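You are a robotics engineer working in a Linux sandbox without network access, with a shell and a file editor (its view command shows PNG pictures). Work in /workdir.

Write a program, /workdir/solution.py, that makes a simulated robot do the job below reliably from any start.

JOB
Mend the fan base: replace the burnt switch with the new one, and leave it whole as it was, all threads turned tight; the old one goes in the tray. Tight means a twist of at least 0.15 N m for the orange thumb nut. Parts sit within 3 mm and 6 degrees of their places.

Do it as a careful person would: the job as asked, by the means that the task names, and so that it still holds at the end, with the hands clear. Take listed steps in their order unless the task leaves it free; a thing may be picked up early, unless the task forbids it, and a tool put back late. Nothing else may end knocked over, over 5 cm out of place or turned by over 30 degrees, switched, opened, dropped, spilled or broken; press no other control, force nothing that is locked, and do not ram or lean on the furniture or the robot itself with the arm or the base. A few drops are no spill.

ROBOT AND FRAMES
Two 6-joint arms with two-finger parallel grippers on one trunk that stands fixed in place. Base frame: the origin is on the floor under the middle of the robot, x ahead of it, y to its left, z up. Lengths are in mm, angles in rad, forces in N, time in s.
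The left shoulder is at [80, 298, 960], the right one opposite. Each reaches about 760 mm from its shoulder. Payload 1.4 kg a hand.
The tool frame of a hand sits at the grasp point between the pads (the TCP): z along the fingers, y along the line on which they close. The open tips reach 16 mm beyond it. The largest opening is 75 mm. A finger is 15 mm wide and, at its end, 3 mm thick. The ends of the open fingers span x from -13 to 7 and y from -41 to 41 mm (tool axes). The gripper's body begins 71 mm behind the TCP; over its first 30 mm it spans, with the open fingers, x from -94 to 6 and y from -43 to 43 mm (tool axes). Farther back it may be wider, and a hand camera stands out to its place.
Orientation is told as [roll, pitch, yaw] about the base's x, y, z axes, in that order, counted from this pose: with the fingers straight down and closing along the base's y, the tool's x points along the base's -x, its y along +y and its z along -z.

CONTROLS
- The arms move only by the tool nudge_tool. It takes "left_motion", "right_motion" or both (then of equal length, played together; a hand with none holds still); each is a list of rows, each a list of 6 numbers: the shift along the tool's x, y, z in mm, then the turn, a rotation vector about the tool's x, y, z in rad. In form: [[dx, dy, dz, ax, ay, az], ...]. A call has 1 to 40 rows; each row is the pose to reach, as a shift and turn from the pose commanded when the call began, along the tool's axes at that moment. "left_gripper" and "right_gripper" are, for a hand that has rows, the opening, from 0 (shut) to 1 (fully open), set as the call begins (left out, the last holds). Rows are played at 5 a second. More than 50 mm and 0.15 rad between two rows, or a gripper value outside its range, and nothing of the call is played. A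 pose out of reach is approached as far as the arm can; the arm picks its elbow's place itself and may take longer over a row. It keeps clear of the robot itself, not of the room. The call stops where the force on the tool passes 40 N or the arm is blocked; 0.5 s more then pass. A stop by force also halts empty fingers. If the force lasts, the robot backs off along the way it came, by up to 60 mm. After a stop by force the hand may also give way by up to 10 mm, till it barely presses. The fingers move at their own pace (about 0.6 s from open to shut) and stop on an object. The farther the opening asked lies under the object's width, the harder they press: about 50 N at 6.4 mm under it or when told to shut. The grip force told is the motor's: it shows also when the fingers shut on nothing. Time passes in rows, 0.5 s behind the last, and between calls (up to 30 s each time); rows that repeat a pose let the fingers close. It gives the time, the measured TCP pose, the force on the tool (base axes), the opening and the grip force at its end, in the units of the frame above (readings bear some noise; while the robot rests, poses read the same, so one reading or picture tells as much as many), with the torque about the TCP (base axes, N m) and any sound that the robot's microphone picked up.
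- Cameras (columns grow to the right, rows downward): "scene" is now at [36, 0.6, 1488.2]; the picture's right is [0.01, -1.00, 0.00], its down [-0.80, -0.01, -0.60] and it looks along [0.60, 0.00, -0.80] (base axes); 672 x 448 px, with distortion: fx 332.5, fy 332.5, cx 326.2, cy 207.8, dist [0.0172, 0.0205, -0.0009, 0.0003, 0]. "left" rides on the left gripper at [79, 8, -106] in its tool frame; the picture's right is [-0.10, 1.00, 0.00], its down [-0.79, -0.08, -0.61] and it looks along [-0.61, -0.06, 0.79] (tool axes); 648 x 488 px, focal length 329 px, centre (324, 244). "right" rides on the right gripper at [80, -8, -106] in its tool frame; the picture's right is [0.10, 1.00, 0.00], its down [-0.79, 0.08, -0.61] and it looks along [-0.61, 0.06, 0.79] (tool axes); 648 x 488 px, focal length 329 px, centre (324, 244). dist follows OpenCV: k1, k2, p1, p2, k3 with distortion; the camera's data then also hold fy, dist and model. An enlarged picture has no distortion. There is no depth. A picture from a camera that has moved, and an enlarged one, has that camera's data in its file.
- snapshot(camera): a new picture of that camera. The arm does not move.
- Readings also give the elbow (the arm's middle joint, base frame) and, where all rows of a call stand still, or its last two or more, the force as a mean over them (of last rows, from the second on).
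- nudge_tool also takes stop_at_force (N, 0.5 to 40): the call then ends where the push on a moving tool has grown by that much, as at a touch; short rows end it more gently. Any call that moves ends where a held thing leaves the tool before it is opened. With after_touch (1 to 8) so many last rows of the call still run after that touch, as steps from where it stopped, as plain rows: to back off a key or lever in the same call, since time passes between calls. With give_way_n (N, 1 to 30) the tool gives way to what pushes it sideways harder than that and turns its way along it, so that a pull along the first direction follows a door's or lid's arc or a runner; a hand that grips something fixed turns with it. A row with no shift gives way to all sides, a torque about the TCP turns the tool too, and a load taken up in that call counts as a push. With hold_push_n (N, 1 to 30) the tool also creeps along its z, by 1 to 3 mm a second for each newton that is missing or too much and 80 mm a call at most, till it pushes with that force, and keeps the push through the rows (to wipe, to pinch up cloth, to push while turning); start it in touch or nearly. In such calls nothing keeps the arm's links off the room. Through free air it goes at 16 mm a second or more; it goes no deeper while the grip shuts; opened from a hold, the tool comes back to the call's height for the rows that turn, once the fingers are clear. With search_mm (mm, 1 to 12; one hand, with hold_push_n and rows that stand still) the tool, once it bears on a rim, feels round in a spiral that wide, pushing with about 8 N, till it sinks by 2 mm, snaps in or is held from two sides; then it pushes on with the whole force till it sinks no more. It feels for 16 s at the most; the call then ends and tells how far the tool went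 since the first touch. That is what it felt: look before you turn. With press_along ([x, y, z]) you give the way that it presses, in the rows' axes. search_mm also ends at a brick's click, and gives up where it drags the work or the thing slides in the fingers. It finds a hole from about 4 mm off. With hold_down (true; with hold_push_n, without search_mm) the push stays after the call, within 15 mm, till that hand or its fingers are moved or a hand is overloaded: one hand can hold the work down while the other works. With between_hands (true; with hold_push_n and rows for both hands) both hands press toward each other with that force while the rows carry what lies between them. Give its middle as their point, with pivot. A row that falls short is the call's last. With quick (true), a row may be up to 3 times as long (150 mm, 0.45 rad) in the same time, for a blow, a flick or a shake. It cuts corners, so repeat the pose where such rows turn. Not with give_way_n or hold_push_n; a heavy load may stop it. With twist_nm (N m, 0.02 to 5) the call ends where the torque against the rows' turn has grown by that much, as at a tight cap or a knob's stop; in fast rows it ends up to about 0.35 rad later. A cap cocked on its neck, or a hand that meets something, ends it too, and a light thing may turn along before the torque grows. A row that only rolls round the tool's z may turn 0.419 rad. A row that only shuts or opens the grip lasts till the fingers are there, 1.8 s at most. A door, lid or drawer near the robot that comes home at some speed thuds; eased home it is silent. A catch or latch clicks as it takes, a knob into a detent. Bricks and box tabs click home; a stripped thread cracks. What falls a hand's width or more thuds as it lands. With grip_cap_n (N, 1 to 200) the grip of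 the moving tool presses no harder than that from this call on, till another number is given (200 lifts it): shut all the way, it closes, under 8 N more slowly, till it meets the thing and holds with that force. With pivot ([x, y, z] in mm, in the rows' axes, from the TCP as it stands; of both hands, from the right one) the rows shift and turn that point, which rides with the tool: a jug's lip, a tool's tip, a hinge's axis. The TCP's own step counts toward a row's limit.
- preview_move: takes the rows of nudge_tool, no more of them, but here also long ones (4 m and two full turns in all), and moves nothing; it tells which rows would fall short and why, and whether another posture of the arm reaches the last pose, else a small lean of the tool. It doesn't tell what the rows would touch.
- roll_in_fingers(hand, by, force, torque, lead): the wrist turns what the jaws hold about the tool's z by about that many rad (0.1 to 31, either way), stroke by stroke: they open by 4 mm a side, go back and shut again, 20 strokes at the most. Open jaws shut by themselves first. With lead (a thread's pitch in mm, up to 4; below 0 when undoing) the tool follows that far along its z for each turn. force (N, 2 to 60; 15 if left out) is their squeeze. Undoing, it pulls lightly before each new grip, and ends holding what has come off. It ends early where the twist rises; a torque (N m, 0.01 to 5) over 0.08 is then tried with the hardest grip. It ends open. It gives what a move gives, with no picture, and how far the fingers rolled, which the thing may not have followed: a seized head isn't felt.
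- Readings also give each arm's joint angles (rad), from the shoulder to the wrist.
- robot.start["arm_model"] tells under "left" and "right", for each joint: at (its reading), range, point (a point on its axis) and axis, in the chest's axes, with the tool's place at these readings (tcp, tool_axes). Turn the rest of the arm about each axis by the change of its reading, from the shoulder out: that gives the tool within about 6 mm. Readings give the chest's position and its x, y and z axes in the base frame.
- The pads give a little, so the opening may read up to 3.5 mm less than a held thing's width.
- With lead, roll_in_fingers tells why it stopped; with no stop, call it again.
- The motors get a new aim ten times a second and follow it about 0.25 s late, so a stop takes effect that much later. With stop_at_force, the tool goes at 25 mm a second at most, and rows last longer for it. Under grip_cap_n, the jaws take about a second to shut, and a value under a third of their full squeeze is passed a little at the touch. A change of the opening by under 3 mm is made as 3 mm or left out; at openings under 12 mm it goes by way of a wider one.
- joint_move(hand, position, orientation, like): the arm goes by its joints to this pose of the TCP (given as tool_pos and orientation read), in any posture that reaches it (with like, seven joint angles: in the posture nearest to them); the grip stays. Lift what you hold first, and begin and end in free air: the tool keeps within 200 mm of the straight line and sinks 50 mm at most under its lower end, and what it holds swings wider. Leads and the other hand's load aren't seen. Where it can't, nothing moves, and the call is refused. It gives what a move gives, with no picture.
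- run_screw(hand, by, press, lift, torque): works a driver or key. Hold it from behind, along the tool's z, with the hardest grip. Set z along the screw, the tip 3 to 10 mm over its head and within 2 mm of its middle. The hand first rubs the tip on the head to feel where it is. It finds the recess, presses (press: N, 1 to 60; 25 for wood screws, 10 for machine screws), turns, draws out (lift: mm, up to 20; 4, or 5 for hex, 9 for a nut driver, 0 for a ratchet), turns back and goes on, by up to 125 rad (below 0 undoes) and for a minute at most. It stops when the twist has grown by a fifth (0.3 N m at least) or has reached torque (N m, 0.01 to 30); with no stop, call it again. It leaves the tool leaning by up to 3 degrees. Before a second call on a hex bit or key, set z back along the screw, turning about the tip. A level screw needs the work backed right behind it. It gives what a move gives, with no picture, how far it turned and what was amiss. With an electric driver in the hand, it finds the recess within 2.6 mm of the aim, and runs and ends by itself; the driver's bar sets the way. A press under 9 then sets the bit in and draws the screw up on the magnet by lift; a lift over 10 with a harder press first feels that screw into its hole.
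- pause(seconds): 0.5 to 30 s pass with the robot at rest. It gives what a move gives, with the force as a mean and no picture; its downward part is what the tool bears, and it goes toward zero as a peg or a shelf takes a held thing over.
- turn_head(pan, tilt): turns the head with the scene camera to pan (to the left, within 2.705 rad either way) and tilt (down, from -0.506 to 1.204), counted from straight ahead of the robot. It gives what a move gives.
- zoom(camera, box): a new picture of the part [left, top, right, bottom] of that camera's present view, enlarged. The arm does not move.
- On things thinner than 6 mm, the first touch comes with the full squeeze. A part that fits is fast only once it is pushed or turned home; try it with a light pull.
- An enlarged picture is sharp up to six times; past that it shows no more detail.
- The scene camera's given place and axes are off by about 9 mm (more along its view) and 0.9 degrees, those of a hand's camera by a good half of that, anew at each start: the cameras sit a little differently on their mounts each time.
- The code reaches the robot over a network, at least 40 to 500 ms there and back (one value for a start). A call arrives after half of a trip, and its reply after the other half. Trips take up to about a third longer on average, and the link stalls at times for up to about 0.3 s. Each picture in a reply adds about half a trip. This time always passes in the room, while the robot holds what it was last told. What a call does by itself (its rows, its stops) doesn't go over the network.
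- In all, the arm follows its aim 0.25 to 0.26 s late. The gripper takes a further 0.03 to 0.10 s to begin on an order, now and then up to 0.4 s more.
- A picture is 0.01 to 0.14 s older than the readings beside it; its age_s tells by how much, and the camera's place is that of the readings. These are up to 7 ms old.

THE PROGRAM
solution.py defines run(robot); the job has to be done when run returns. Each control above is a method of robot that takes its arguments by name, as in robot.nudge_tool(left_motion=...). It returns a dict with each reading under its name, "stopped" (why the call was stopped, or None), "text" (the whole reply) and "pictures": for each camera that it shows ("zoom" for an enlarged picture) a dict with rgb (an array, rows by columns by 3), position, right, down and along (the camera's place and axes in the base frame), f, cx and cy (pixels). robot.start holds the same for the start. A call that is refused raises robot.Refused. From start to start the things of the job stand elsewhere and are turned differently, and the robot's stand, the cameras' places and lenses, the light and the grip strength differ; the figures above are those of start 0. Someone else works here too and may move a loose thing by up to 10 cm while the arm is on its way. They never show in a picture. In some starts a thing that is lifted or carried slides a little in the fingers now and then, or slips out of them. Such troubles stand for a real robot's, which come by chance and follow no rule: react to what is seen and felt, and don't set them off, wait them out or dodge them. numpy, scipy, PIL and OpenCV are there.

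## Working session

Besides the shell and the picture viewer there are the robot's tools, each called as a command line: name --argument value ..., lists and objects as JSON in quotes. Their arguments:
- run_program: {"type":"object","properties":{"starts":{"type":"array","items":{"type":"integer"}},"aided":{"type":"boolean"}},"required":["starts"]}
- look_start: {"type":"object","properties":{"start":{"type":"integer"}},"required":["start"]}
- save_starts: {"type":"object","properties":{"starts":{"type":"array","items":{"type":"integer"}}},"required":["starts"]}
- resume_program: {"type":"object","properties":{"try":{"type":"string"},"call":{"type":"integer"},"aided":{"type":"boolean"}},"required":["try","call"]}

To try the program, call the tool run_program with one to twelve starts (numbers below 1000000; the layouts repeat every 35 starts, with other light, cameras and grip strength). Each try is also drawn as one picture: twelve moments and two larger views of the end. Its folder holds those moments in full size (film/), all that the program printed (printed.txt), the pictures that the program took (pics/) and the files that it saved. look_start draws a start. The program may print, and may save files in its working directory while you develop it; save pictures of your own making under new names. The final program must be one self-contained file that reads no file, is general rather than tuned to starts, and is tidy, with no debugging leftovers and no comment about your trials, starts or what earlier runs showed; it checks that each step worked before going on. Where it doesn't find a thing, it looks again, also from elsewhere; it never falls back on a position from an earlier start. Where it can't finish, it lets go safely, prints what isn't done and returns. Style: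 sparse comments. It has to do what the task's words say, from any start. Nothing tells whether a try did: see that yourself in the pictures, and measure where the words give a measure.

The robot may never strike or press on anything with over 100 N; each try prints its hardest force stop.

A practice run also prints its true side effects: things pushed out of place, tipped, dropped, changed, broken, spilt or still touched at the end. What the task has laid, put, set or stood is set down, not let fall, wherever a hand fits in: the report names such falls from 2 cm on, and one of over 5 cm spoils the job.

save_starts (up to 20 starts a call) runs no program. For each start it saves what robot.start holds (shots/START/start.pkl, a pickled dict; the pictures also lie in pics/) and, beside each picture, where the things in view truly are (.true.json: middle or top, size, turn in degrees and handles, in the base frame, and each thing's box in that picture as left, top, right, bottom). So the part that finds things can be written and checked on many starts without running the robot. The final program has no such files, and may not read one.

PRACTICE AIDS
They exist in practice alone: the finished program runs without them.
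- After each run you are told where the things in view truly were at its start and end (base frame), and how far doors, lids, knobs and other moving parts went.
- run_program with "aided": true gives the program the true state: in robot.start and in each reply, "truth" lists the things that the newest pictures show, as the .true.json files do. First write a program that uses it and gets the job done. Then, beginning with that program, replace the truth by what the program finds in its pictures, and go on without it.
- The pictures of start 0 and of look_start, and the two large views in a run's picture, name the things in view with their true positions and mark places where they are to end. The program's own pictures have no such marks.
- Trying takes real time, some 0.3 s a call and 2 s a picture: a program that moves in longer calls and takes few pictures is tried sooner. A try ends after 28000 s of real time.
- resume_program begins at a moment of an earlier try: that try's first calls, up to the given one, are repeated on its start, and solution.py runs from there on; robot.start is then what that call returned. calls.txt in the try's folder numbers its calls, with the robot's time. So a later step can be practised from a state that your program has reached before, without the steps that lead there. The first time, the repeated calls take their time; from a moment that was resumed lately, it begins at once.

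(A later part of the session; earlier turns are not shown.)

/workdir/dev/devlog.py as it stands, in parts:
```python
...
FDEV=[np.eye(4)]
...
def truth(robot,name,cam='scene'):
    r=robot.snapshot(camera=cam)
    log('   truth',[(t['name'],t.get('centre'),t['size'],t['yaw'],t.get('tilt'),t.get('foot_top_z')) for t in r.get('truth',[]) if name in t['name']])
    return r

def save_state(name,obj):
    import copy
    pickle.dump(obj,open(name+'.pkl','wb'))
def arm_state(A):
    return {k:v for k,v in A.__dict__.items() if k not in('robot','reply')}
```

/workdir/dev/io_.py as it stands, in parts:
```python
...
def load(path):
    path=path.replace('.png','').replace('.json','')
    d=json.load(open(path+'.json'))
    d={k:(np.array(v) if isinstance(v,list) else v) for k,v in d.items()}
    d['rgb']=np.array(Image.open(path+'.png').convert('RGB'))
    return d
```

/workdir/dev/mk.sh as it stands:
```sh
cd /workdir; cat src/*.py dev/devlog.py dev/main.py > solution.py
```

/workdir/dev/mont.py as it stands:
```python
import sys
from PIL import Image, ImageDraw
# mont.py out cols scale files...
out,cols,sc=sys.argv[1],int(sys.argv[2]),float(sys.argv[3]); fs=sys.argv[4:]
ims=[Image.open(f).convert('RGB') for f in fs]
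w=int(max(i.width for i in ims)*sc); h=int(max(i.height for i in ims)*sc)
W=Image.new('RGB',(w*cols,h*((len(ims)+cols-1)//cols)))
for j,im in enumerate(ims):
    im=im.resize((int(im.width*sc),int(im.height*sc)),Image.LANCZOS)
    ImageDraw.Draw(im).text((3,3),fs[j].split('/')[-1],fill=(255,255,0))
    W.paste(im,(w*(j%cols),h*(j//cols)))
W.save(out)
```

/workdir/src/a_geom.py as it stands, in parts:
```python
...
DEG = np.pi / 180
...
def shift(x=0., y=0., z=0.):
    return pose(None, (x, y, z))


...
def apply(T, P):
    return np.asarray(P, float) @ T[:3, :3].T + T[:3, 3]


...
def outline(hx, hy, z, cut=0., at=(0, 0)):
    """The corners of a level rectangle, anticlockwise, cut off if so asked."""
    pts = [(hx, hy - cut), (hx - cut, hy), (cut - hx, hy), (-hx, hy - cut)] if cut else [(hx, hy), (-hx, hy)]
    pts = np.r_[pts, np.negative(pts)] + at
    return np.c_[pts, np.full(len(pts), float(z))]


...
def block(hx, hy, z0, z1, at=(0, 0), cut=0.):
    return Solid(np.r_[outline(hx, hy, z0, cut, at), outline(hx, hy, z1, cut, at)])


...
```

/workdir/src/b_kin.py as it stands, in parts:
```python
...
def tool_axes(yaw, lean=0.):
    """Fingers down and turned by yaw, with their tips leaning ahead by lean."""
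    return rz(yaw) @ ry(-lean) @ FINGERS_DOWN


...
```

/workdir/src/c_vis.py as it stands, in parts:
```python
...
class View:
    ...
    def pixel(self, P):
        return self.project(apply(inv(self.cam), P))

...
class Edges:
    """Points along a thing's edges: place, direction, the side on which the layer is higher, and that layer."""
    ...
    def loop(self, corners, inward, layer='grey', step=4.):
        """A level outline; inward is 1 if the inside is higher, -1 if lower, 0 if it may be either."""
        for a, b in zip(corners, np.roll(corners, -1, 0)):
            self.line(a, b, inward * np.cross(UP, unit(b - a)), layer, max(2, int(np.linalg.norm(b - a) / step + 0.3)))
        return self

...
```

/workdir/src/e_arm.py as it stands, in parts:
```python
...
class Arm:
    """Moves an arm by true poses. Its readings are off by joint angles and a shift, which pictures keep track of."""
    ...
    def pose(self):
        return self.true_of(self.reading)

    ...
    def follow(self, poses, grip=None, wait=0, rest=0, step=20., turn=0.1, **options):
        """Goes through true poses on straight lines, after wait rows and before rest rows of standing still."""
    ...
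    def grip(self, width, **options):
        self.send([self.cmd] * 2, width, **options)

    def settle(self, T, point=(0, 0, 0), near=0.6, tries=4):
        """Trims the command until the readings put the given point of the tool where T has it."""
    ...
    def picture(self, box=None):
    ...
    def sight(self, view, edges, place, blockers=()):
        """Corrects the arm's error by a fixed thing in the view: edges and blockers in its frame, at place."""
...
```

resume_program --try "runs/009_start4" --call 290 --aided true

```text
start 4: the program ran to its end; ended at 657 s after 41 calls; force stops 0; side effects: fb nut1 on the floor; picture: runs/010_start4/film.png
truly, at the start (base frame, mm): black base cover middle [380.0, 150.0, 838.0], turned -90.0 degrees; new switch middle [375.0, -29.0, 748.0], turned 51.0 degrees; orange thumb nut middle [324.0, 218.0, 828.0], turned -90.0 degrees; orange thumb nut middle [436.0, 82.0, 828.0], turned -90.0 degrees; scrap top [470.0, -150.0, 744.0], turned -90.0 degrees; tray middle [470.0, -150.0, 754.0], turned -90.0 degrees; switch block middle [270.0, -90.0, 745.0], turned -90.0 degrees; leaflet middle [617.0, 256.0, 873.0], turned -81.0 degrees
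truly, at the end (base frame, mm): battery carrier middle [380.0, 150.0, 807.0], turned -90.0 degrees; slim battery middle [380.0, 150.0, 829.0], turned -90.0 degrees; black base cover middle [381.0, 440.0, 762.0], turned -90.0 degrees; new switch middle [375.0, -29.0, 748.0], turned 51.0 degrees; orange thumb nut middle [229.0, 299.0, 748.0], turned 14.0 degrees; scrap top [470.0, -150.0, 744.0], turned -90.0 degrees; tray middle [470.0, -150.0, 754.0], turned -90.0 degrees; leaflet middle [617.0, 256.0, 873.0], turned -81.0 degrees; switch block middle [270.0, -90.0, 745.0], turned -90.0 degrees; bulb housing middle [360.0, -698.0, 781.0], turned -65.0 degrees
```

```bash
cd /workdir; cat runs/010_start4/log.txt | cut -c1-600;  ls runs/010_start4/pics | grep png | tr '\n' ' '
```

```text
  605.2 l n18 g60 at [ -3.4  -9.9 186. ] lag [-3.3  0.1 -2. ] [0.3 0.7 0.1] F [ 2.6 -1.2  0.4] M [0.03 0.   0.02] w 60.1 0.1  
  sight l 0.97 208 change [-0.9  1.  -0.7] [0.22 0.21 0.14] at [ -3.6  -9.3 184.9]
  606.6 l n3 gNone at [ -5.2  -8.3 148.2] lag [-5.2  1.8  0.1] [0.2 0.7 0.1] F [ 0.6 -0.3  1.1] M [ 0.03 -0.01  0.04] w 60.1 0.0  
  sight l 1.0 202 change [ 0.1 -0.3  0.7] [ 0.04 -0.08 -0.12] at [ -4.2  -9.8 148.5]
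  607.5 l n1 gNone at [ -2.8 -10.4 147.9] lag [-6.2  0.2 -0.5] [ 0.1  0.5 -0.1] F [ 0.9 -0.4  0.4] M [0.03 0.03 0.01] w 60.1 0.1  
  608.4 l n1 gNone at [  0.1 -10.  147.7] lag [-5.5  0.2 -0.7] [-0.1  0.4 -0.3] F [-3.2  0.9  0.3] M [ 0.02 -0.01  0.  ] w 60.1 0.1  
  609.8 l n4 gNone at [ -4.4  -8.5 108.9] lag [-4.3  1.6  0.9] [ 0.2  0.5 -0.3] F [-0.2  0.3  1.6] M [ 0.01  0.   -0.01] w 60.1 0.0  
  sight l 0.99 158 change [-0.  -0.3  0.1] [ 0.01 -0.01 -0.14] at [ -3.5  -9.7 108.7]
  610.7 l n1 gNone at [ -2.4  -9.  107.8] lag [-5.1  1.6  0.2] [ 0.2  0.8 -0.5] F [-2.   1.1  0.1] M [ 0.04 -0.03  0.01] w 60.1 0.0  
  611.5 l n1 gNone at [ -0.7 -10.4 108. ] lag [-5.4  1.   0.3] [ 0.1  0.8 -0.7] F [-1.7  1.3 -0.3] M [ 0.    0.03 -0.01] w 60.1 0.1  
  612.3 l n1 gNone at [ -0.3 -10.1 107.1] lag [-5.6  0.9 -0.7] [ 0.1  1.  -0.7] F [-2.4  1.1  0.1] M [ 0.03  0.   -0.05] w 60.1 0.0  
  613.1 l n1 gNone at [  0.5 -10.6 107.3] lag [-5.1  0.4 -1.2] [-0.   0.9 -0.8] F [-0.7 -0.4 -0.1] M [ 0.    0.04 -0.04] w 60.1 0.1  
  615.4 l n2 g0 at [  0.5 -11.2 107.3] lag [-5.1 -0.2 -1.2] [-0.1  0.8 -0.5] F [-1.   0.4  0.8] M [ 0.02 -0.06  0.03] w 36.8 33.8 {'grip_cap_n': 40} 
  617.4 l n6 gNone at [ -2.3 -11.4 113.7] lag [-2.4 -1.4 -4.3] [-0.2  0.2 -0.1] F [ 1.9 -0.9 -2.5] M [0.01 0.   0.03] w 36.8 33.7  
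  619.2 l n5 gNone at [ -2.8 -11.  173. ] lag [-2.8 -1.  -5. ] [-0.1  0.4 -0.1] F [ 0.4 -0.4 -2.2] M [0.01 0.02 0.  ] w 36.8 34.0  
   truth [('black base cover', [378.0, 151.0, 903.0], [191.0, 171.0, 45.0], -90.0, 1, [880.0, 927.0]), ('new switch', [375.0, -29.0, 748.0], [34.0, 16.0, 23.0], 51.0, 90, [740.0, 756.0]), ('orange thumb nut', [229.0, 299.0, 748.0], [26.0, 26.0, 15.0], 14.0, 0, [740.0, 755.0]), ('scrap', None, [114.0, 84.0], -90.0, None, None), ('tray', [470.0, -150.0, 754.0], [120.0, 90.0, 28.0], -90.0, 0, [740.0, 768.0]), ('leaflet', [617.0, 256.0, 873.0], [420.0, 193.0, 265.0], -81.0, 0, [740.0, 1005.0]), ('switch block', [270.0, -90.0, 745.0], [110.0, 50.0, 11.0], -90.0, 0, [740.0, 751.0])]
  625.0 l n24 gNone at [ -5.7 278.4  40.3] lag [-5.7 -1.5 -1.7] [-0.3  0.7 -0.2] F [-0.2  0.2 -0.7] M [-0.02  0.06 -0.03] w 36.8 33.8  
  626.4 l n3 gNone at [ -5.6 279.   36. ] lag [-5.6 -0.9 -2. ] [-0.4  0.9 -0.1] F [-1.5 -0.2 -0.6] M [0.   0.04 0.01] w 36.8 33.3  
  627.6 l n3 gNone at [ -4.9 278.6  33.4] lag [-4.9 -1.3 -1.7] [-0.4  0.9 -0.2] F [-1.2 -0.2 -0.6] M [ 0.02  0.02 -0.06] w 36.8 33.9  
  628.8 l n3 gNone at [ -3.5 279.3  30.8] lag [-3.5 -0.7 -1.2] [-0.2  0.7 -0.2] F [-0.6 -0.1  0.6] M [ 0.08 -0.07  0.03] w 36.8 33.7  
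  630.0 l n3 gNone at [ -2.7 280.1  29.2] lag [-2.7  0.1  0.2] [ 0.   0.5 -0.2] F [0.5 0.5 6.5] M [-0.3   0.44  0.  ] w 36.8 34.2  
  631.2 l n2 g65 at [ -3.3 279.1  27.5] lag [-3.3 -0.9 -1.5] [ 0.1  0.7 -0.3] F [0.  0.  2.3] M [ 0.02 -0.01 -0.04] w 64.7 0.1  
  634.0 l n11 gNone at [ -1.3 280.8 207.1] lag [-1.3  0.8 -4.9] [ 0.1  0.5 -0.1] F [ 0.4 -0.7 -0.6] M [ 0.04 -0.04  0.02] w 64.7 0.1  
   truth [('battery carrier', [380.0, 150.0, 807.0], [116.0, 84.0, 14.0], -90.0, 0, [800.0, 814.0]), ('slim battery', [380.0, 150.0, 829.0], [97.0, 24.0, 52.0], -90.0, 0, [803.0, 855.0]), ('black base cover', [381.0, 440.0, 762.0], [191.0, 171.0, 45.0], -90.0, 0, [740.0, 785.0]), ('new switch', [375.0, -29.0, 748.0], [34.0, 16.0, 23.0], 51.0, 90, [740.0, 756.0]), ('orange thumb nut', [229.0, 299.0, 748.0], [26.0, 26.0, 15.0], 14.0, 0, [740.0, 755.0]), ('scrap', None, [114.0, 84.0], -90.0, None, None), ('tray', [470.0, -150.0, 754.0], [120.0, 90.0, 28.0], -90.0, 0, [740.0, 768.0]), ('switch blo
  638.5 l n18 g75 at [ 27.4   0.3 198.8] lag [-2.7  0.4 -1.3] [-0.4  0.3 -0.8] F [-3.   1.  -0.7] M [-0.03 -0.02 -0.05] w 74.8 0.0  
  sight l 0.91 240 change [ 0.9 -2.   0.2] [-0.27 -0.09  0.01] at [ 28.9  -2.3 199. ]
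  640.3 l n5 g75 at [ -4.5  -0.3 148. ] lag [-4.5 -0.2 -2. ] [-0.2  1.4 -0.6] F [ 2.  -0.8 -0.2] M [ 0.02  0.02 -0.01] w 74.8 0.0  
  sight l 0.77 230 change [-0.   1.2 -0.7] [0.04 0.22 0.16] at [ -4.1   0.3 147.4]
  644.7 l n18 g75 at [ -4.2  -0.2 166.6] lag [-4.2 -0.1 -3.5] [-0.3  0.9  0. ] F [ 2.5 -1.6  0.1] M [ 0.02 -0.01  0.  ] w 74.8 0.1  
  sight l 0.85 204 change [-0.2  0.6 -0.3] [0.12 0.06 0.04] at [ -3.8  -0.4 166.2]
  651.3 l n29 g75 at [ -5.6  -0.5 167.7] lag [-5.6 -0.4 -2.4] [-0.3  1.1 -1. ] F [ 0.3 -0.3 -0.2] M [-0.03  0.04 -0.02] w 74.8 0.0  
  sight l 0.89 285 change [-0.8 -2.1  1.2] [-0.31 -0.32 -0.41] at [ -5.7  -3.1 169. ]
  656.3 l n21 g75 at [ 14.2 -22.  139.3] lag [-5.8 -1.9 -0.8] [-0.5  0.7  0.2] F [-0.3  0.4  0.2] M [-0.01  0.01  0.04] w 74.8 0.2  
  sight l 0.76 202 change [ 0.2  2.1 -0.3] [0.16 0.11 0.45] at [ 15.8 -20.5 139.1]
   truth [('battery carrier', [380.0, 150.0, 807.0], [116.0, 84.0, 14.0], -90.0, 0, [800.0, 814.0]), ('slim battery', [380.0, 150.0, 829.0], [97.0, 24.0, 52.0], -90.0, 0, [803.0, 855.0]), ('black base cover', [381.0, 440.0, 762.0], [191.0, 171.0, 45.0], -90.0, 0, [740.0, 785.0]), ('new switch', [375.0, -29.0, 748.0], [34.0, 16.0, 23.0], 51.0, 90, [740.0, 756.0]), ('orange thumb nut', [229.0, 299.0, 748.0], [26.0, 26.0, 15.0], 14.0, 0, [740.0, 755.0]), ('scrap', None, [114.0, 84.0], -90.0, None, None), ('tray', [470.0, -150.0, 754.0], [120.0, 90.0, 28.0], -90.0, 0, [740.0, 768.0]), ('leaflet', 
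337_left.png 339_left.png 341_left.png 346_left.png 352_left.png 354_left.png 356_scene.png 357_left.png 358_zoom.png 360_left.png 367_scene.png 368_zoom.png 370_left.png 372_left.png 374_left.png 376_left.png 378_left.png 379_left.png 
```

```bash
cd /workdir && P=runs/010_start4/pics; python3 dev/mont.py dev/a.png 3 1 $P/352_left.png $P/357_left.png $P/358_zoom.png $P/368_zoom.png $P/370_left.png $P/372_left.png $P/374_left.png $P/376_left.png $P/378_left.png
```

```text
(no output)
```

View /workdir/dev/a.png

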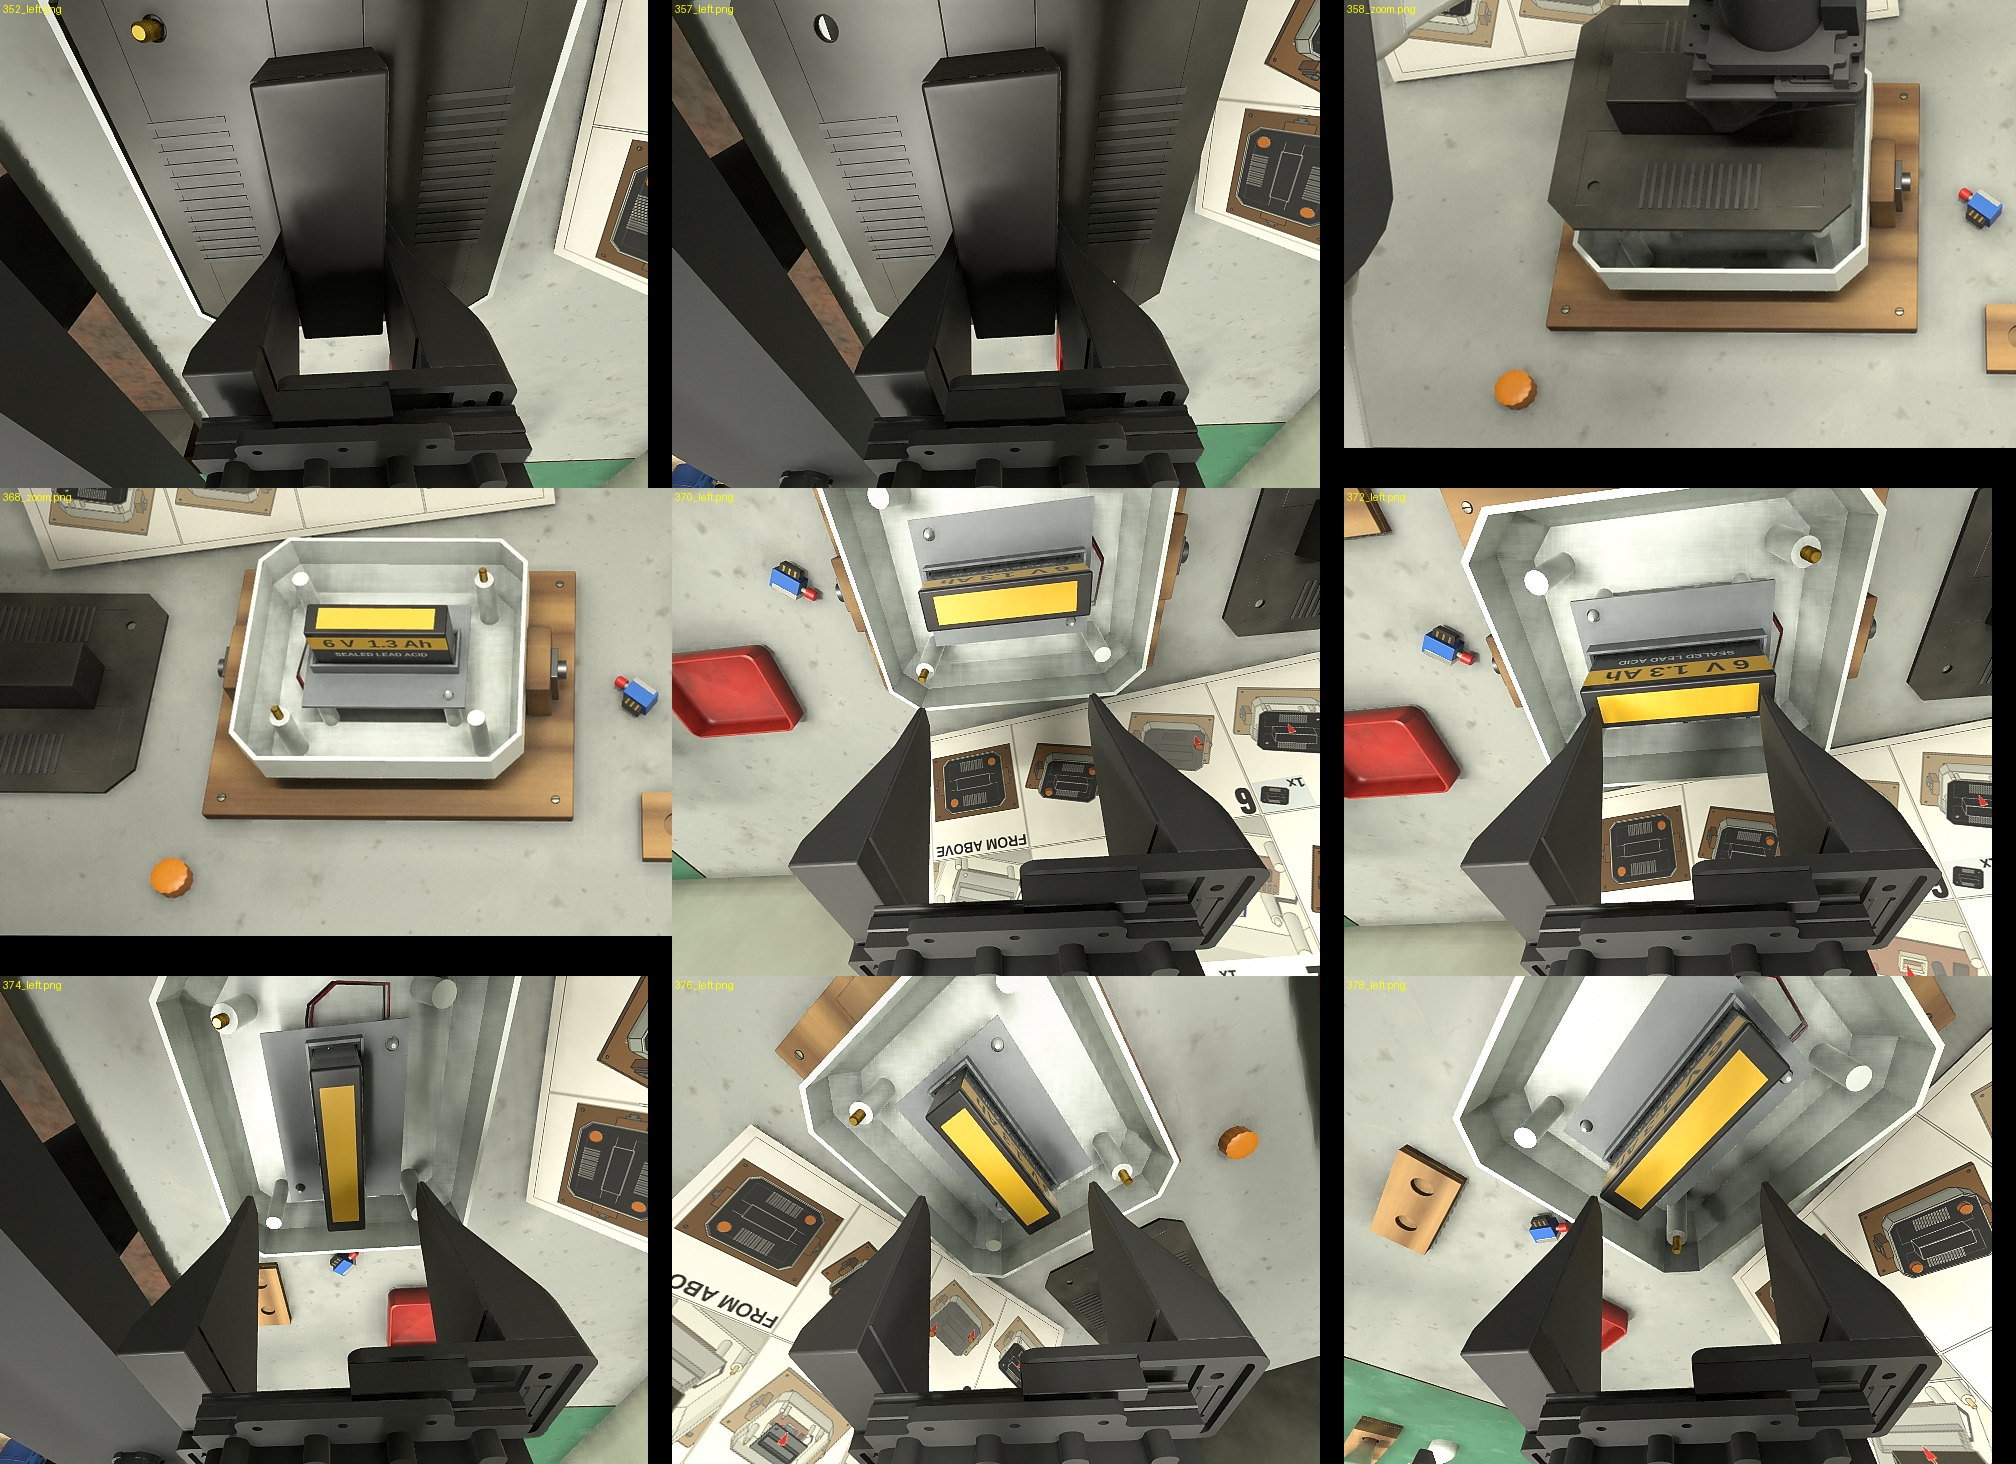

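```bash
cd /workdir && cat > dev/main.py <<'E'
BASE_EDGES=Edges().loop(outline(90,100,81,20),1,'pale').loop(outline(87,97,81,18.24),-1,'pale').loop(outline(105,135,12),1,'warm',8)
BLOCK=[block(86,96,25,79,cut=18),block(18.5,56,80,121)]
def run(robot):
    F=pose(None,[380,150,740]); FDEV[0]=F
    A=Arm(robot,'left'); A.__dict__.update(pickle.load(open('/workdir/runs/009_start4/arm.pkl','rb')))
    look=lambda B=BLOCK:A.sight(A.picture(),BASE_EDGES,F,B)
    R=tool_axes(-90*DEG)
    def down(P):
        A.follow([shift(z=10)@P],rest=2)
        for z in (6,3,0,-3,-6):
            A.follow([shift(z=z)@P],rest=2)
            if A.force[2]>5: break
    T=F@pose(R,[0,0,108]); A.follow([shift(z=80)@T,shift(z=40)@T],grip=60,rest=2); look()
    A.follow([T],rest=1); A.settle(T,tries=2)
    A.grip(0,grip_cap_n=40)
    A.follow([shift(z=60)@T],rest=2)
    P=shift(0,330,-76)@T
    A.follow([shift(0,330,60)@T]); down(P)
    A.grip(65); A.follow([shift(z=170)@P],rest=1)
    B=[block(86,96,25,60,cut=18)]
    T=F@pose(R,[0,0,108]); A.follow([shift(z=80)@T,shift(z=30)@T],grip=45,rest=2); look(B)
    A.follow([T],rest=1); A.settle(T,tries=2); look(B)
    A.grip(0,grip_cap_n=40); A.picture()
    A.follow([shift(z=50)@T],rest=5); A.picture(); truth(robot,'batt')
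    P=shift(0,190,-63)@T
    A.follow([shift(0,190,50)@T]); down(P); A.picture()
    A.grip(50); A.follow([shift(z=150)@P],rest=1)
    for yaw,p in ((0,[30,0,150]),(0,[10,-20,120]),(-90,[0,0,150]),(-90,[0,20,110]),(-45,[20,-20,120])):
        A.follow([F@pose(tool_axes(yaw*DEG),p)],grip=75,rest=2); look(B)
    T=F@pose(R,[0,0,84]); A.follow([shift(z=30)@T],grip=50,rest=2); look(B)
    A.follow([shift(z=3)@T],rest=1); A.settle(T,tries=2); look(B)
    A.grip(0,grip_cap_n=40); A.picture()
    A.follow([shift(z=12)@T],rest=2,step=3); A.picture(); truth(robot,'batt')
    A.follow([shift(z=45)@T],rest=5); A.picture()
    P=shift(0,-190,-60)@T
    P=shift(-165,-60,-60)@T
    A.follow([shift(-165,-60,45)@T]); down(P); A.picture()
    A.grip(50); A.follow([shift(z=150)@P],rest=1); truth(robot,'')
    B=[block(86,96,20,22,cut=18)]
    for yaw,p in ((0,[30,0,150]),(0,[20,-20,110]),(60,[20,20,120]),(-90,[0,0,150]),(-90,[0,-20,100]),(-45,[20,-20,120])):
        A.follow([F@pose(tool_axes(yaw*DEG),p)],grip=75,rest=2); look(B)
        v=A.picture(); u=v.pixel(apply(F,[0,0,40])); A.picture([u[0]-108,u[1]-81,u[0]+108,u[1]+81])
    truth(robot,'','left')
    save_state('arm',arm_state(A))
E
sh dev/mk.sh
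```

```text
(no output)
```

resume_program --try "runs/009_start4" --call 290 --aided true

```text
start 4: the program ran to its end; ended at 717 s after 91 calls; force stops 0; side effects: fb nut1 on the floor; picture: runs/011_start4/film.png
truly, at the start (base frame, mm): black base cover middle [380.0, 150.0, 838.0], turned -90.0 degrees; new switch middle [375.0, -29.0, 748.0], turned 51.0 degrees; orange thumb nut middle [324.0, 218.0, 828.0], turned -90.0 degrees; orange thumb nut middle [436.0, 82.0, 828.0], turned -90.0 degrees; scrap top [470.0, -150.0, 744.0], turned -90.0 degrees; tray middle [470.0, -150.0, 754.0], turned -90.0 degrees; switch block middle [270.0, -90.0, 745.0], turned -90.0 degrees; leaflet middle [617.0, 256.0, 873.0], turned -81.0 degrees
truly, at the end (base frame, mm): battery carrier middle [371.0, 340.0, 755.0], turned -90.0 degrees; slim battery middle [371.0, 341.0, 777.0], turned -90.0 degrees; black base cover middle [380.0, 477.0, 762.0], turned -90.0 degrees; new switch middle [375.0, -29.0, 748.0], turned 51.0 degrees; orange thumb nut middle [229.0, 299.0, 748.0], turned 14.0 degrees; burnt switch middle [380.0, 140.0, 784.0], turned -90.0 degrees; scrap top [470.0, -150.0, 744.0], turned -90.0 degrees; tray middle [470.0, -150.0, 754.0], turned -90.0 degrees; leaflet middle [617.0, 256.0, 873.0], turned -81.0 degrees; switch block middle [270.0, -90.0, 745.0], turned -90.0 degrees; bulb housing middle [360.0, -698.0, 781.0], turned -65.0 degrees
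```

```bash
cd /workdir; D=$(ls -d runs/* | tail -1); cat $D/log.txt | cut -c1-420 | sed -n 14,200p;  ls $D/pics | grep png | tr '\n' ' '
```

```text
  624.9 l n2 g65 at [ -5.1 329.7  27.4] lag [-5.  -0.2 -1.6] [ 0.   1.1 -0.1] F [-1.4 -0.6  1.7] M [0.03 0.02 0.03] w 64.7 0.1  
  627.5 l n10 gNone at [ -1.  330.9 197.6] lag [-0.9  1.  -4.3] [ 0.1  0.8 -0.2] F [ 0.9  0.5 -0.4] M [0.03 0.   0.01] w 64.7 0.1  
  632.5 l n22 g45 at [ -4.2  -0.4 138.2] lag [-4.2 -0.3  0.1] [-0.1  0.8 -1. ] F [-0.2 -0.   0.5] M [-0.03  0.01 -0.05] w 44.7 0.0  
  sight l 0.98 203 change [-0.3 -0.9 -0. ] [-0.03 -0.01 -0.2 ] at [ -3.6  -1.8 138. ]
  633.9 l n3 gNone at [ -5.3   0.3 108.2] lag [-5.3  0.3  0.2] [-0.1  0.8 -0.7] F [-0.3  0.8  0.6] M [ 0.01  0.02 -0.01] w 44.7 0.0  
  634.8 l n1 gNone at [ -2.3  -1.2 106.8] lag [-6.5 -1.  -1. ] [-0.4  0.9 -0.8] F [-1.7  0.1  0.3] M [-0.01  0.04  0.  ] w 44.7 0.1  
  635.6 l n1 gNone at [  0.6  -1.6 107.5] lag [-5.5 -2.3 -1.3] [-0.7  0.9 -0.7] F [-2.7  1.   0.9] M [-0.06  0.05 -0.05] w 44.7 0.1  
  sight l 0.99 189 change [-0.6 -1.1  0.1] [-0.09  0.02 -0.18] at [  1.1  -3.1 107.5]
  637.9 l n2 g0 at [  0.4  -2.4 108.1] lag [-5.1 -2.1 -0.8] [-0.7  0.7 -0.6] F [ 0.2 -0.7  2.8] M [-0.08  0.07  0.04] w 23.7 33.3 {'grip_cap_n': 40} 
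  640.2 l n8 gNone at [ -3.7  -0.8 152. ] lag [-3.7 -0.8 -6. ] [-0.3  0.6 -0.2] F [ 0.6 -0.5 -4.6] M [-0.04 -0.02  0.  ] w 23.7 33.7  
   truth [('battery carrier', [377.0, 152.0, 850.0], [116.0, 84.0, 14.0], -90.0, 1, [842.0, 858.0]), ('slim battery', [378.0, 152.0, 872.0], [97.0, 24.0, 52.0], -90.0, 1, [845.0, 898.0])]
  643.2 l n10 gNone at [ -3.8 188.2 153.6] lag [-3.8 -1.8 -4.4] [-0.5  1.1  0.6] F [ 2.4  0.1 -2.6] M [-0.02 -0.01  0.04] w 23.7 33.9  
  645.4 l n8 gNone at [-10.1 188.5  56.7] lag [-10.1  -1.4   1.6] [-0.4  2.3 -0.1] F [-2.   1.   6.7] M [-0.51 -0.03 -0.06] w 23.7 33.3  
  646.6 l n3 gNone at [-10.3 189.5  54.6] lag [-10.3  -0.4   3.5] [-0.1  2.3 -0.1] F [-1.9  0.3 14.4] M [-0.54 -0.07  0.01] w 23.7 33.3  
  647.9 l n2 g50 at [ -4.6 188.8  50.8] lag [-4.6 -1.2 -0.2] [-0.2  0.9 -0.2] F [-0.5 -0.1  4.1] M [0.   0.02 0.02] w 49.8 0.1  
  650.3 l n9 gNone at [ -1.  189.7 191.2] lag [-1.  -0.3 -3.8] [-0.2  0.2 -0. ] F [-0.7 -0.4 -2.1] M [0.   0.   0.01] w 49.8 0.0  
  654.5 l n18 g75 at [ 27.3  -1.3 149.6] lag [-2.7 -1.3 -0.4] [-0.6  0.1 -0.9] F [-2.5  1.7 -0.3] M [ 0.   -0.02 -0.03] w 74.8 0.0  
  sight l 0.79 192 change [1.6 0.4 0.1] [-0.1  -0.1   0.24] at [ 30.1  -1.6 149.8]
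  656.3 l n5 g75 at [  4.8 -20.5 117.8] lag [-5.2 -0.5 -2.2] [-0.2  1.2 -0.6] F [ 2.6 -1.3 -0.2] M [ 0.02  0.04 -0.02] w 74.8 0.0  
  sight l 0.75 181 change [-0.2  0.7 -0.9] [0.04 0.26 0.01] at [  5.  -20.4 116.9]
  660.8 l n18 g75 at [ -4.5  -0.4 147.4] lag [-4.5 -0.3 -2.6] [-0.4  0.9  0.1] F [ 2.3 -1.6 -0.6] M [-0.02  0.03  0.01] w 74.8 0.1  
  sight l 0.94 195 change [-0.3  0.8  0.1] [0.13 0.04 0.14] at [ -4.   -0.3 147.2]
  662.5 l n5 g75 at [ -5.2  19.3 110.2] lag [-5.2 -0.6  0.1] [-0.4  0.7  0.2] F [-0.5  0.1  0.5] M [-0.04  0.02  0.  ] w 74.8 0.0  
  sight l 0.97 223 change [-0.3 -1.5  0.9] [-0.06 -0.11 -0.25] at [ -4.8  16.9 111. ]
  665.3 l n10 g75 at [ 16.6 -22.3 119.4] lag [-3.4 -2.3 -0.7] [-0.7  0.2 -0.9] F [-2.5  1.4  0. ] M [-0.01 -0.04 -0.05] w 74.8 0.0  
  sight l 0.74 188 change [ 0.  -0.9 -0.3] [-0.08 -0.12 -0.12] at [ 17.3 -24.  118.9]
  668.1 l n10 g50 at [ -6.2   0.3 112.1] lag [-6.2  0.4 -2. ] [-0.2  0.9  0.1] F [ 2.  -1.2 -0.4] M [0.02 0.   0.01] w 50.0 0.2  
  sight l 0.97 188 change [-0.   2.8 -0.3] [0.2  0.09 0.37] at [ -5.2   2.  111.3]
  669.5 l n3 gNone at [-5.5  0.2 88.8] lag [-5.5  0.2  1.7] [-0.3  0.8  0.2] F [ 0.3 -0.7  0.2] M [-0.02  0.04  0.05] w 50.0 0.2  
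  670.3 l n1 gNone at [-2.8 -0.1 83.6] lag [-7.2  0.1  0.4] [-0.4  1.1  0.4] F [-1.9  0.7 -0.1] M [-0.02  0.01  0.04] w 50.0 0.0  
  671.1 l n1 gNone at [-0.1 -1.5 83.2] lag [-6.8 -1.5 -0.3] [-0.4  1.   0.3] F [-2.1  1.9  0.4] M [0.01 0.02 0.01] w 50.0 0.1  
  sight l 0.94 163 change [ 0.1 -0.4  0.4] [-0.11 -0.03 -0.04] at [ 0.8 -2.3 83.5]
  673.5 l n2 g0 at [ 0.2 -1.1 82.7] lag [-6.5 -0.6 -1.3] [-0.4  1.  -0.1] F [ 0.1 -0.1  0.1] M [0.02 0.03 0.05] w 0.0 0.1 {'grip_cap_n': 40} 
  675.7 l n7 gNone at [-3.4 -0.5 93.3] lag [-3.3 -0.5 -2.7] [-0.1  0.3 -0.6] F [ 1.2 -0.1 -1.3] M [ 0.03 -0.03  0.  ] w 0.0 0.0  
   truth [('battery carrier', [371.0, 340.0, 755.0], [116.0, 84.0, 14.0], -90.0, 4, [744.0, 767.0]), ('slim battery', [371.0, 341.0, 777.0], [97.0, 24.0, 52.0], -90.0, 4, [748.0, 806.0])]
  678.0 l n7 gNone at [ -3.1   0.3 125.8] lag [-3.1  0.3 -3.2] [ 0.1  0.5 -0.6] F [ 0.4  0.  -1.2] M [-0.02 -0.02  0.01] w 0.0 0.1  
  680.6 l n9 gNone at [-168.9  -59.1  129.5] lag [-3.8  0.9  0.5] [ 0.5  0.8 -1.1] F [ 0.2 -1.1 -0.6] M [ 0.01 -0.03 -0.09] w 0.0 0.1  
  682.6 l n7 gNone at [-170.6  -59.7   35.8] lag [-5.6  0.3  1.8] [-0.1  0.5 -0.5] F [-0.3 -0.3  1. ] M [0.04 0.01 0.  ] w 0.0 0.0  
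  683.8 l n3 gNone at [-170.3  -60.    32.2] lag [-5.3  0.   2.2] [-0.1  0.5 -0.5] F [-0.3  0.5  0.6] M [ 0.04  0.02 -0.04] w 0.0 0.0  
  685.0 l n3 gNone at [-170.3  -60.7   29.3] lag [-5.3 -0.6  2.2] [-0.1  0.5 -0.6] F [-0.4  0.4  1. ] M [0.02 0.01 0.  ] w 0.0 0.1  
  686.2 l n3 gNone at [-170.4  -60.    26.5] lag [-5.4  0.1  2.4] [-0.2  0.5 -0.5] F [-0.3  0.2  1.1] M [ 0.01 -0.01  0.  ] w 0.0 0.1  
  687.5 l n3 gNone at [-170.4  -60.    23.8] lag [-5.4  0.1  2.7] [-0.1  0.5 -0.5] F [-0.3  0.8  0.9] M [ 0.03 -0.03  0.03] w 0.0 0.2  
  688.7 l n3 gNone at [-171.2  -59.8   20.5] lag [-6.2  0.3  2.4] [ 0.   0.6 -0.5] F [-0.2  0.8  2.4] M [-0.03 -0.01 -0.01] w 0.0 0.1  
  691.1 l n2 g50 at [-172.   -60.3   21.2] lag [-7.  -0.2  3.1] [-0.1  1.   0.1] F [-0.6  0.1  1.4] M [ 0.02 -0.04  0.01] w 50.4 0.1  
  693.5 l n9 gNone at [-168.5  -61.   173.3] lag [-3.5 -0.9 -0.8] [-0.5  0.7 -0.1] F [ 0.1  0.1 -1.3] M [-0.02  0.02  0.  ] w 50.4 0.1  
   truth [('new switch', [375.0, -29.0, 748.0], [34.0, 16.0, 23.0], 51.0, 90, [740.0, 756.0]), ('orange thumb nut', [229.0, 299.0, 748.0], [26.0, 26.0, 15.0], 14.0, 0, [740.0, 755.0]), ('scrap', None, [114.0, 84.0], -90.0, None, None), ('tray', [470.0, -150.0, 754.0], [120.0, 90.0, 28.0], -90.0, 0, [740.0, 768.0]), ('switch block', [270.0, -90.0, 745.0], [110.0, 50.0, 11.0], -90.0, 0, [740.0, 751.0]), ('leaflet', [61
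  697.9 l n18 g75 at [ 26.8  -2.5 149.2] lag [-3.2 -2.5 -0.8] [-0.5  0.3 -1. ] F [-2.5  1.1 -0.3] M [0.01 0.01 0.01] w 75.0 0.0  
  sight l 0.82 219 change [ 0.3 -2.   0.3] [-0.19 -0.11 -0.2 ] at [ 27.7  -5.1 149.5]
  700.0 l n5 g75 at [ 14.9 -21.5 110.6] lag [-5.1 -1.4  0.5] [-0.5  0.7 -0.6] F [-0.4  0.2  0.8] M [ 0.   -0.03  0.  ] w 75.0 0.0  
  sight l 0.59 143 change [0.2 1.7 0.2] [0.08 0.1  0.15] at [ 16.1 -20.5 110.5]
  703.7 l n13 g75 at [ 13.3  18.3 117.5] lag [-6.7 -1.7 -2.6] [-0.3  1.1 -0.8] F [ 2.2 -0.6 -0.5] M [ 0.    0.01 -0.01] w 75.0 0.0  
  sight l 0.66 190 change [-0.7 -2.1 -0.3] [-0.19 -0.05 -0.3 ] at [ 13.6  15.7 117.2]
  710.7 l n29 g75 at [ -4.3  -1.4 147.2] lag [-4.2 -1.3 -2.9] [-0.3  1.   0.1] F [ 1.8 -0.5 -0.1] M [-0.01  0.    0.01] w 75.0 0.0  
  sight l 0.72 194 change [ 0.5  2.5 -0.9] [0.31 0.1  0.39] at [ -3.    0.3 146.7]
  712.8 l n5 g75 at [ -5.1 -21.2 100.8] lag [-5.1 -1.2  0.7] [-0.2  0.6 -0.6] F [-0.   0.   0.9] M [ 0.02  0.03 -0.01] w 75.0 0.1  
  sight l 0.71 169 change [ 0.4 -0.   0.9] [ 0.04 -0.1  -0.04] at [ -4.  -21.8 101.3]
  715.9 l n10 g75 at [ 16.2 -22.6 120.2] lag [-3.8 -2.5  0.2] [-0.5  0.1 -0.8] F [-1.6  1.1 -0.1] M [0.04 0.02 0.02] w 75.0 0.0  
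  sight l 0.67 186 change [-0.9 -2.4 -0. ] [-0.12 -0.06 -0.29] at [ 16.  -25.5 120.1]
   truth [('new switch', [375.0, -29.0, 748.0], [34.0, 16.0, 23.0], 51.0, 90, [740.0, 756.0]), ('orange thumb nut', [229.0, 299.0, 748.0], [26.0, 26.0, 15.0], 14.0, 0, [740.0, 755.0]), ('burnt switch', [380.0, 140.0, 784.0], [34.0, 16.0, 23.0], -90.0, 0, [772.0, 795.0]), ('scrap', None, [114.0, 84.0], -90.0, None, None), ('tray', [470.0, -150.0, 754.0], [120.0, 90.0, 28.0], -90.0, 0, [740.0, 768.0]), ('leaflet', [617
338_left.png 340_left.png 356_left.png 360_left.png 362_left.png 364_left.png 365_scene.png 369_left.png 373_left.png 375_left.png 377_left.png 379_left.png 381_left.png 383_left.png 387_left.png 389_left.png 392_left.png 393_scene.png 395_left.png 403_left.png 406_scene.png 408_left.png 409_left.png 410_zoom.png 412_left.png 413_left.png 414_zoom.png 416_left.png 417_left.png 418_zoom.png 420_left.png 421_left.png 422_zoom.png 424_left.png 425_left.png 426_zoom.png 428_left.png 429_left.png 430_zoom.png 431_left.png 
```

```bash
cd /workdir && P=runs/011_start4/pics; python3 dev/mont.py dev/a.png 3 1 $P/362_left.png $P/364_left.png $P/369_left.png $P/406_scene.png $P/410_zoom.png $P/414_zoom.png $P/418_zoom.png $P/422_zoom.png $P/426_zoom.png
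```

```text
(no output)
```

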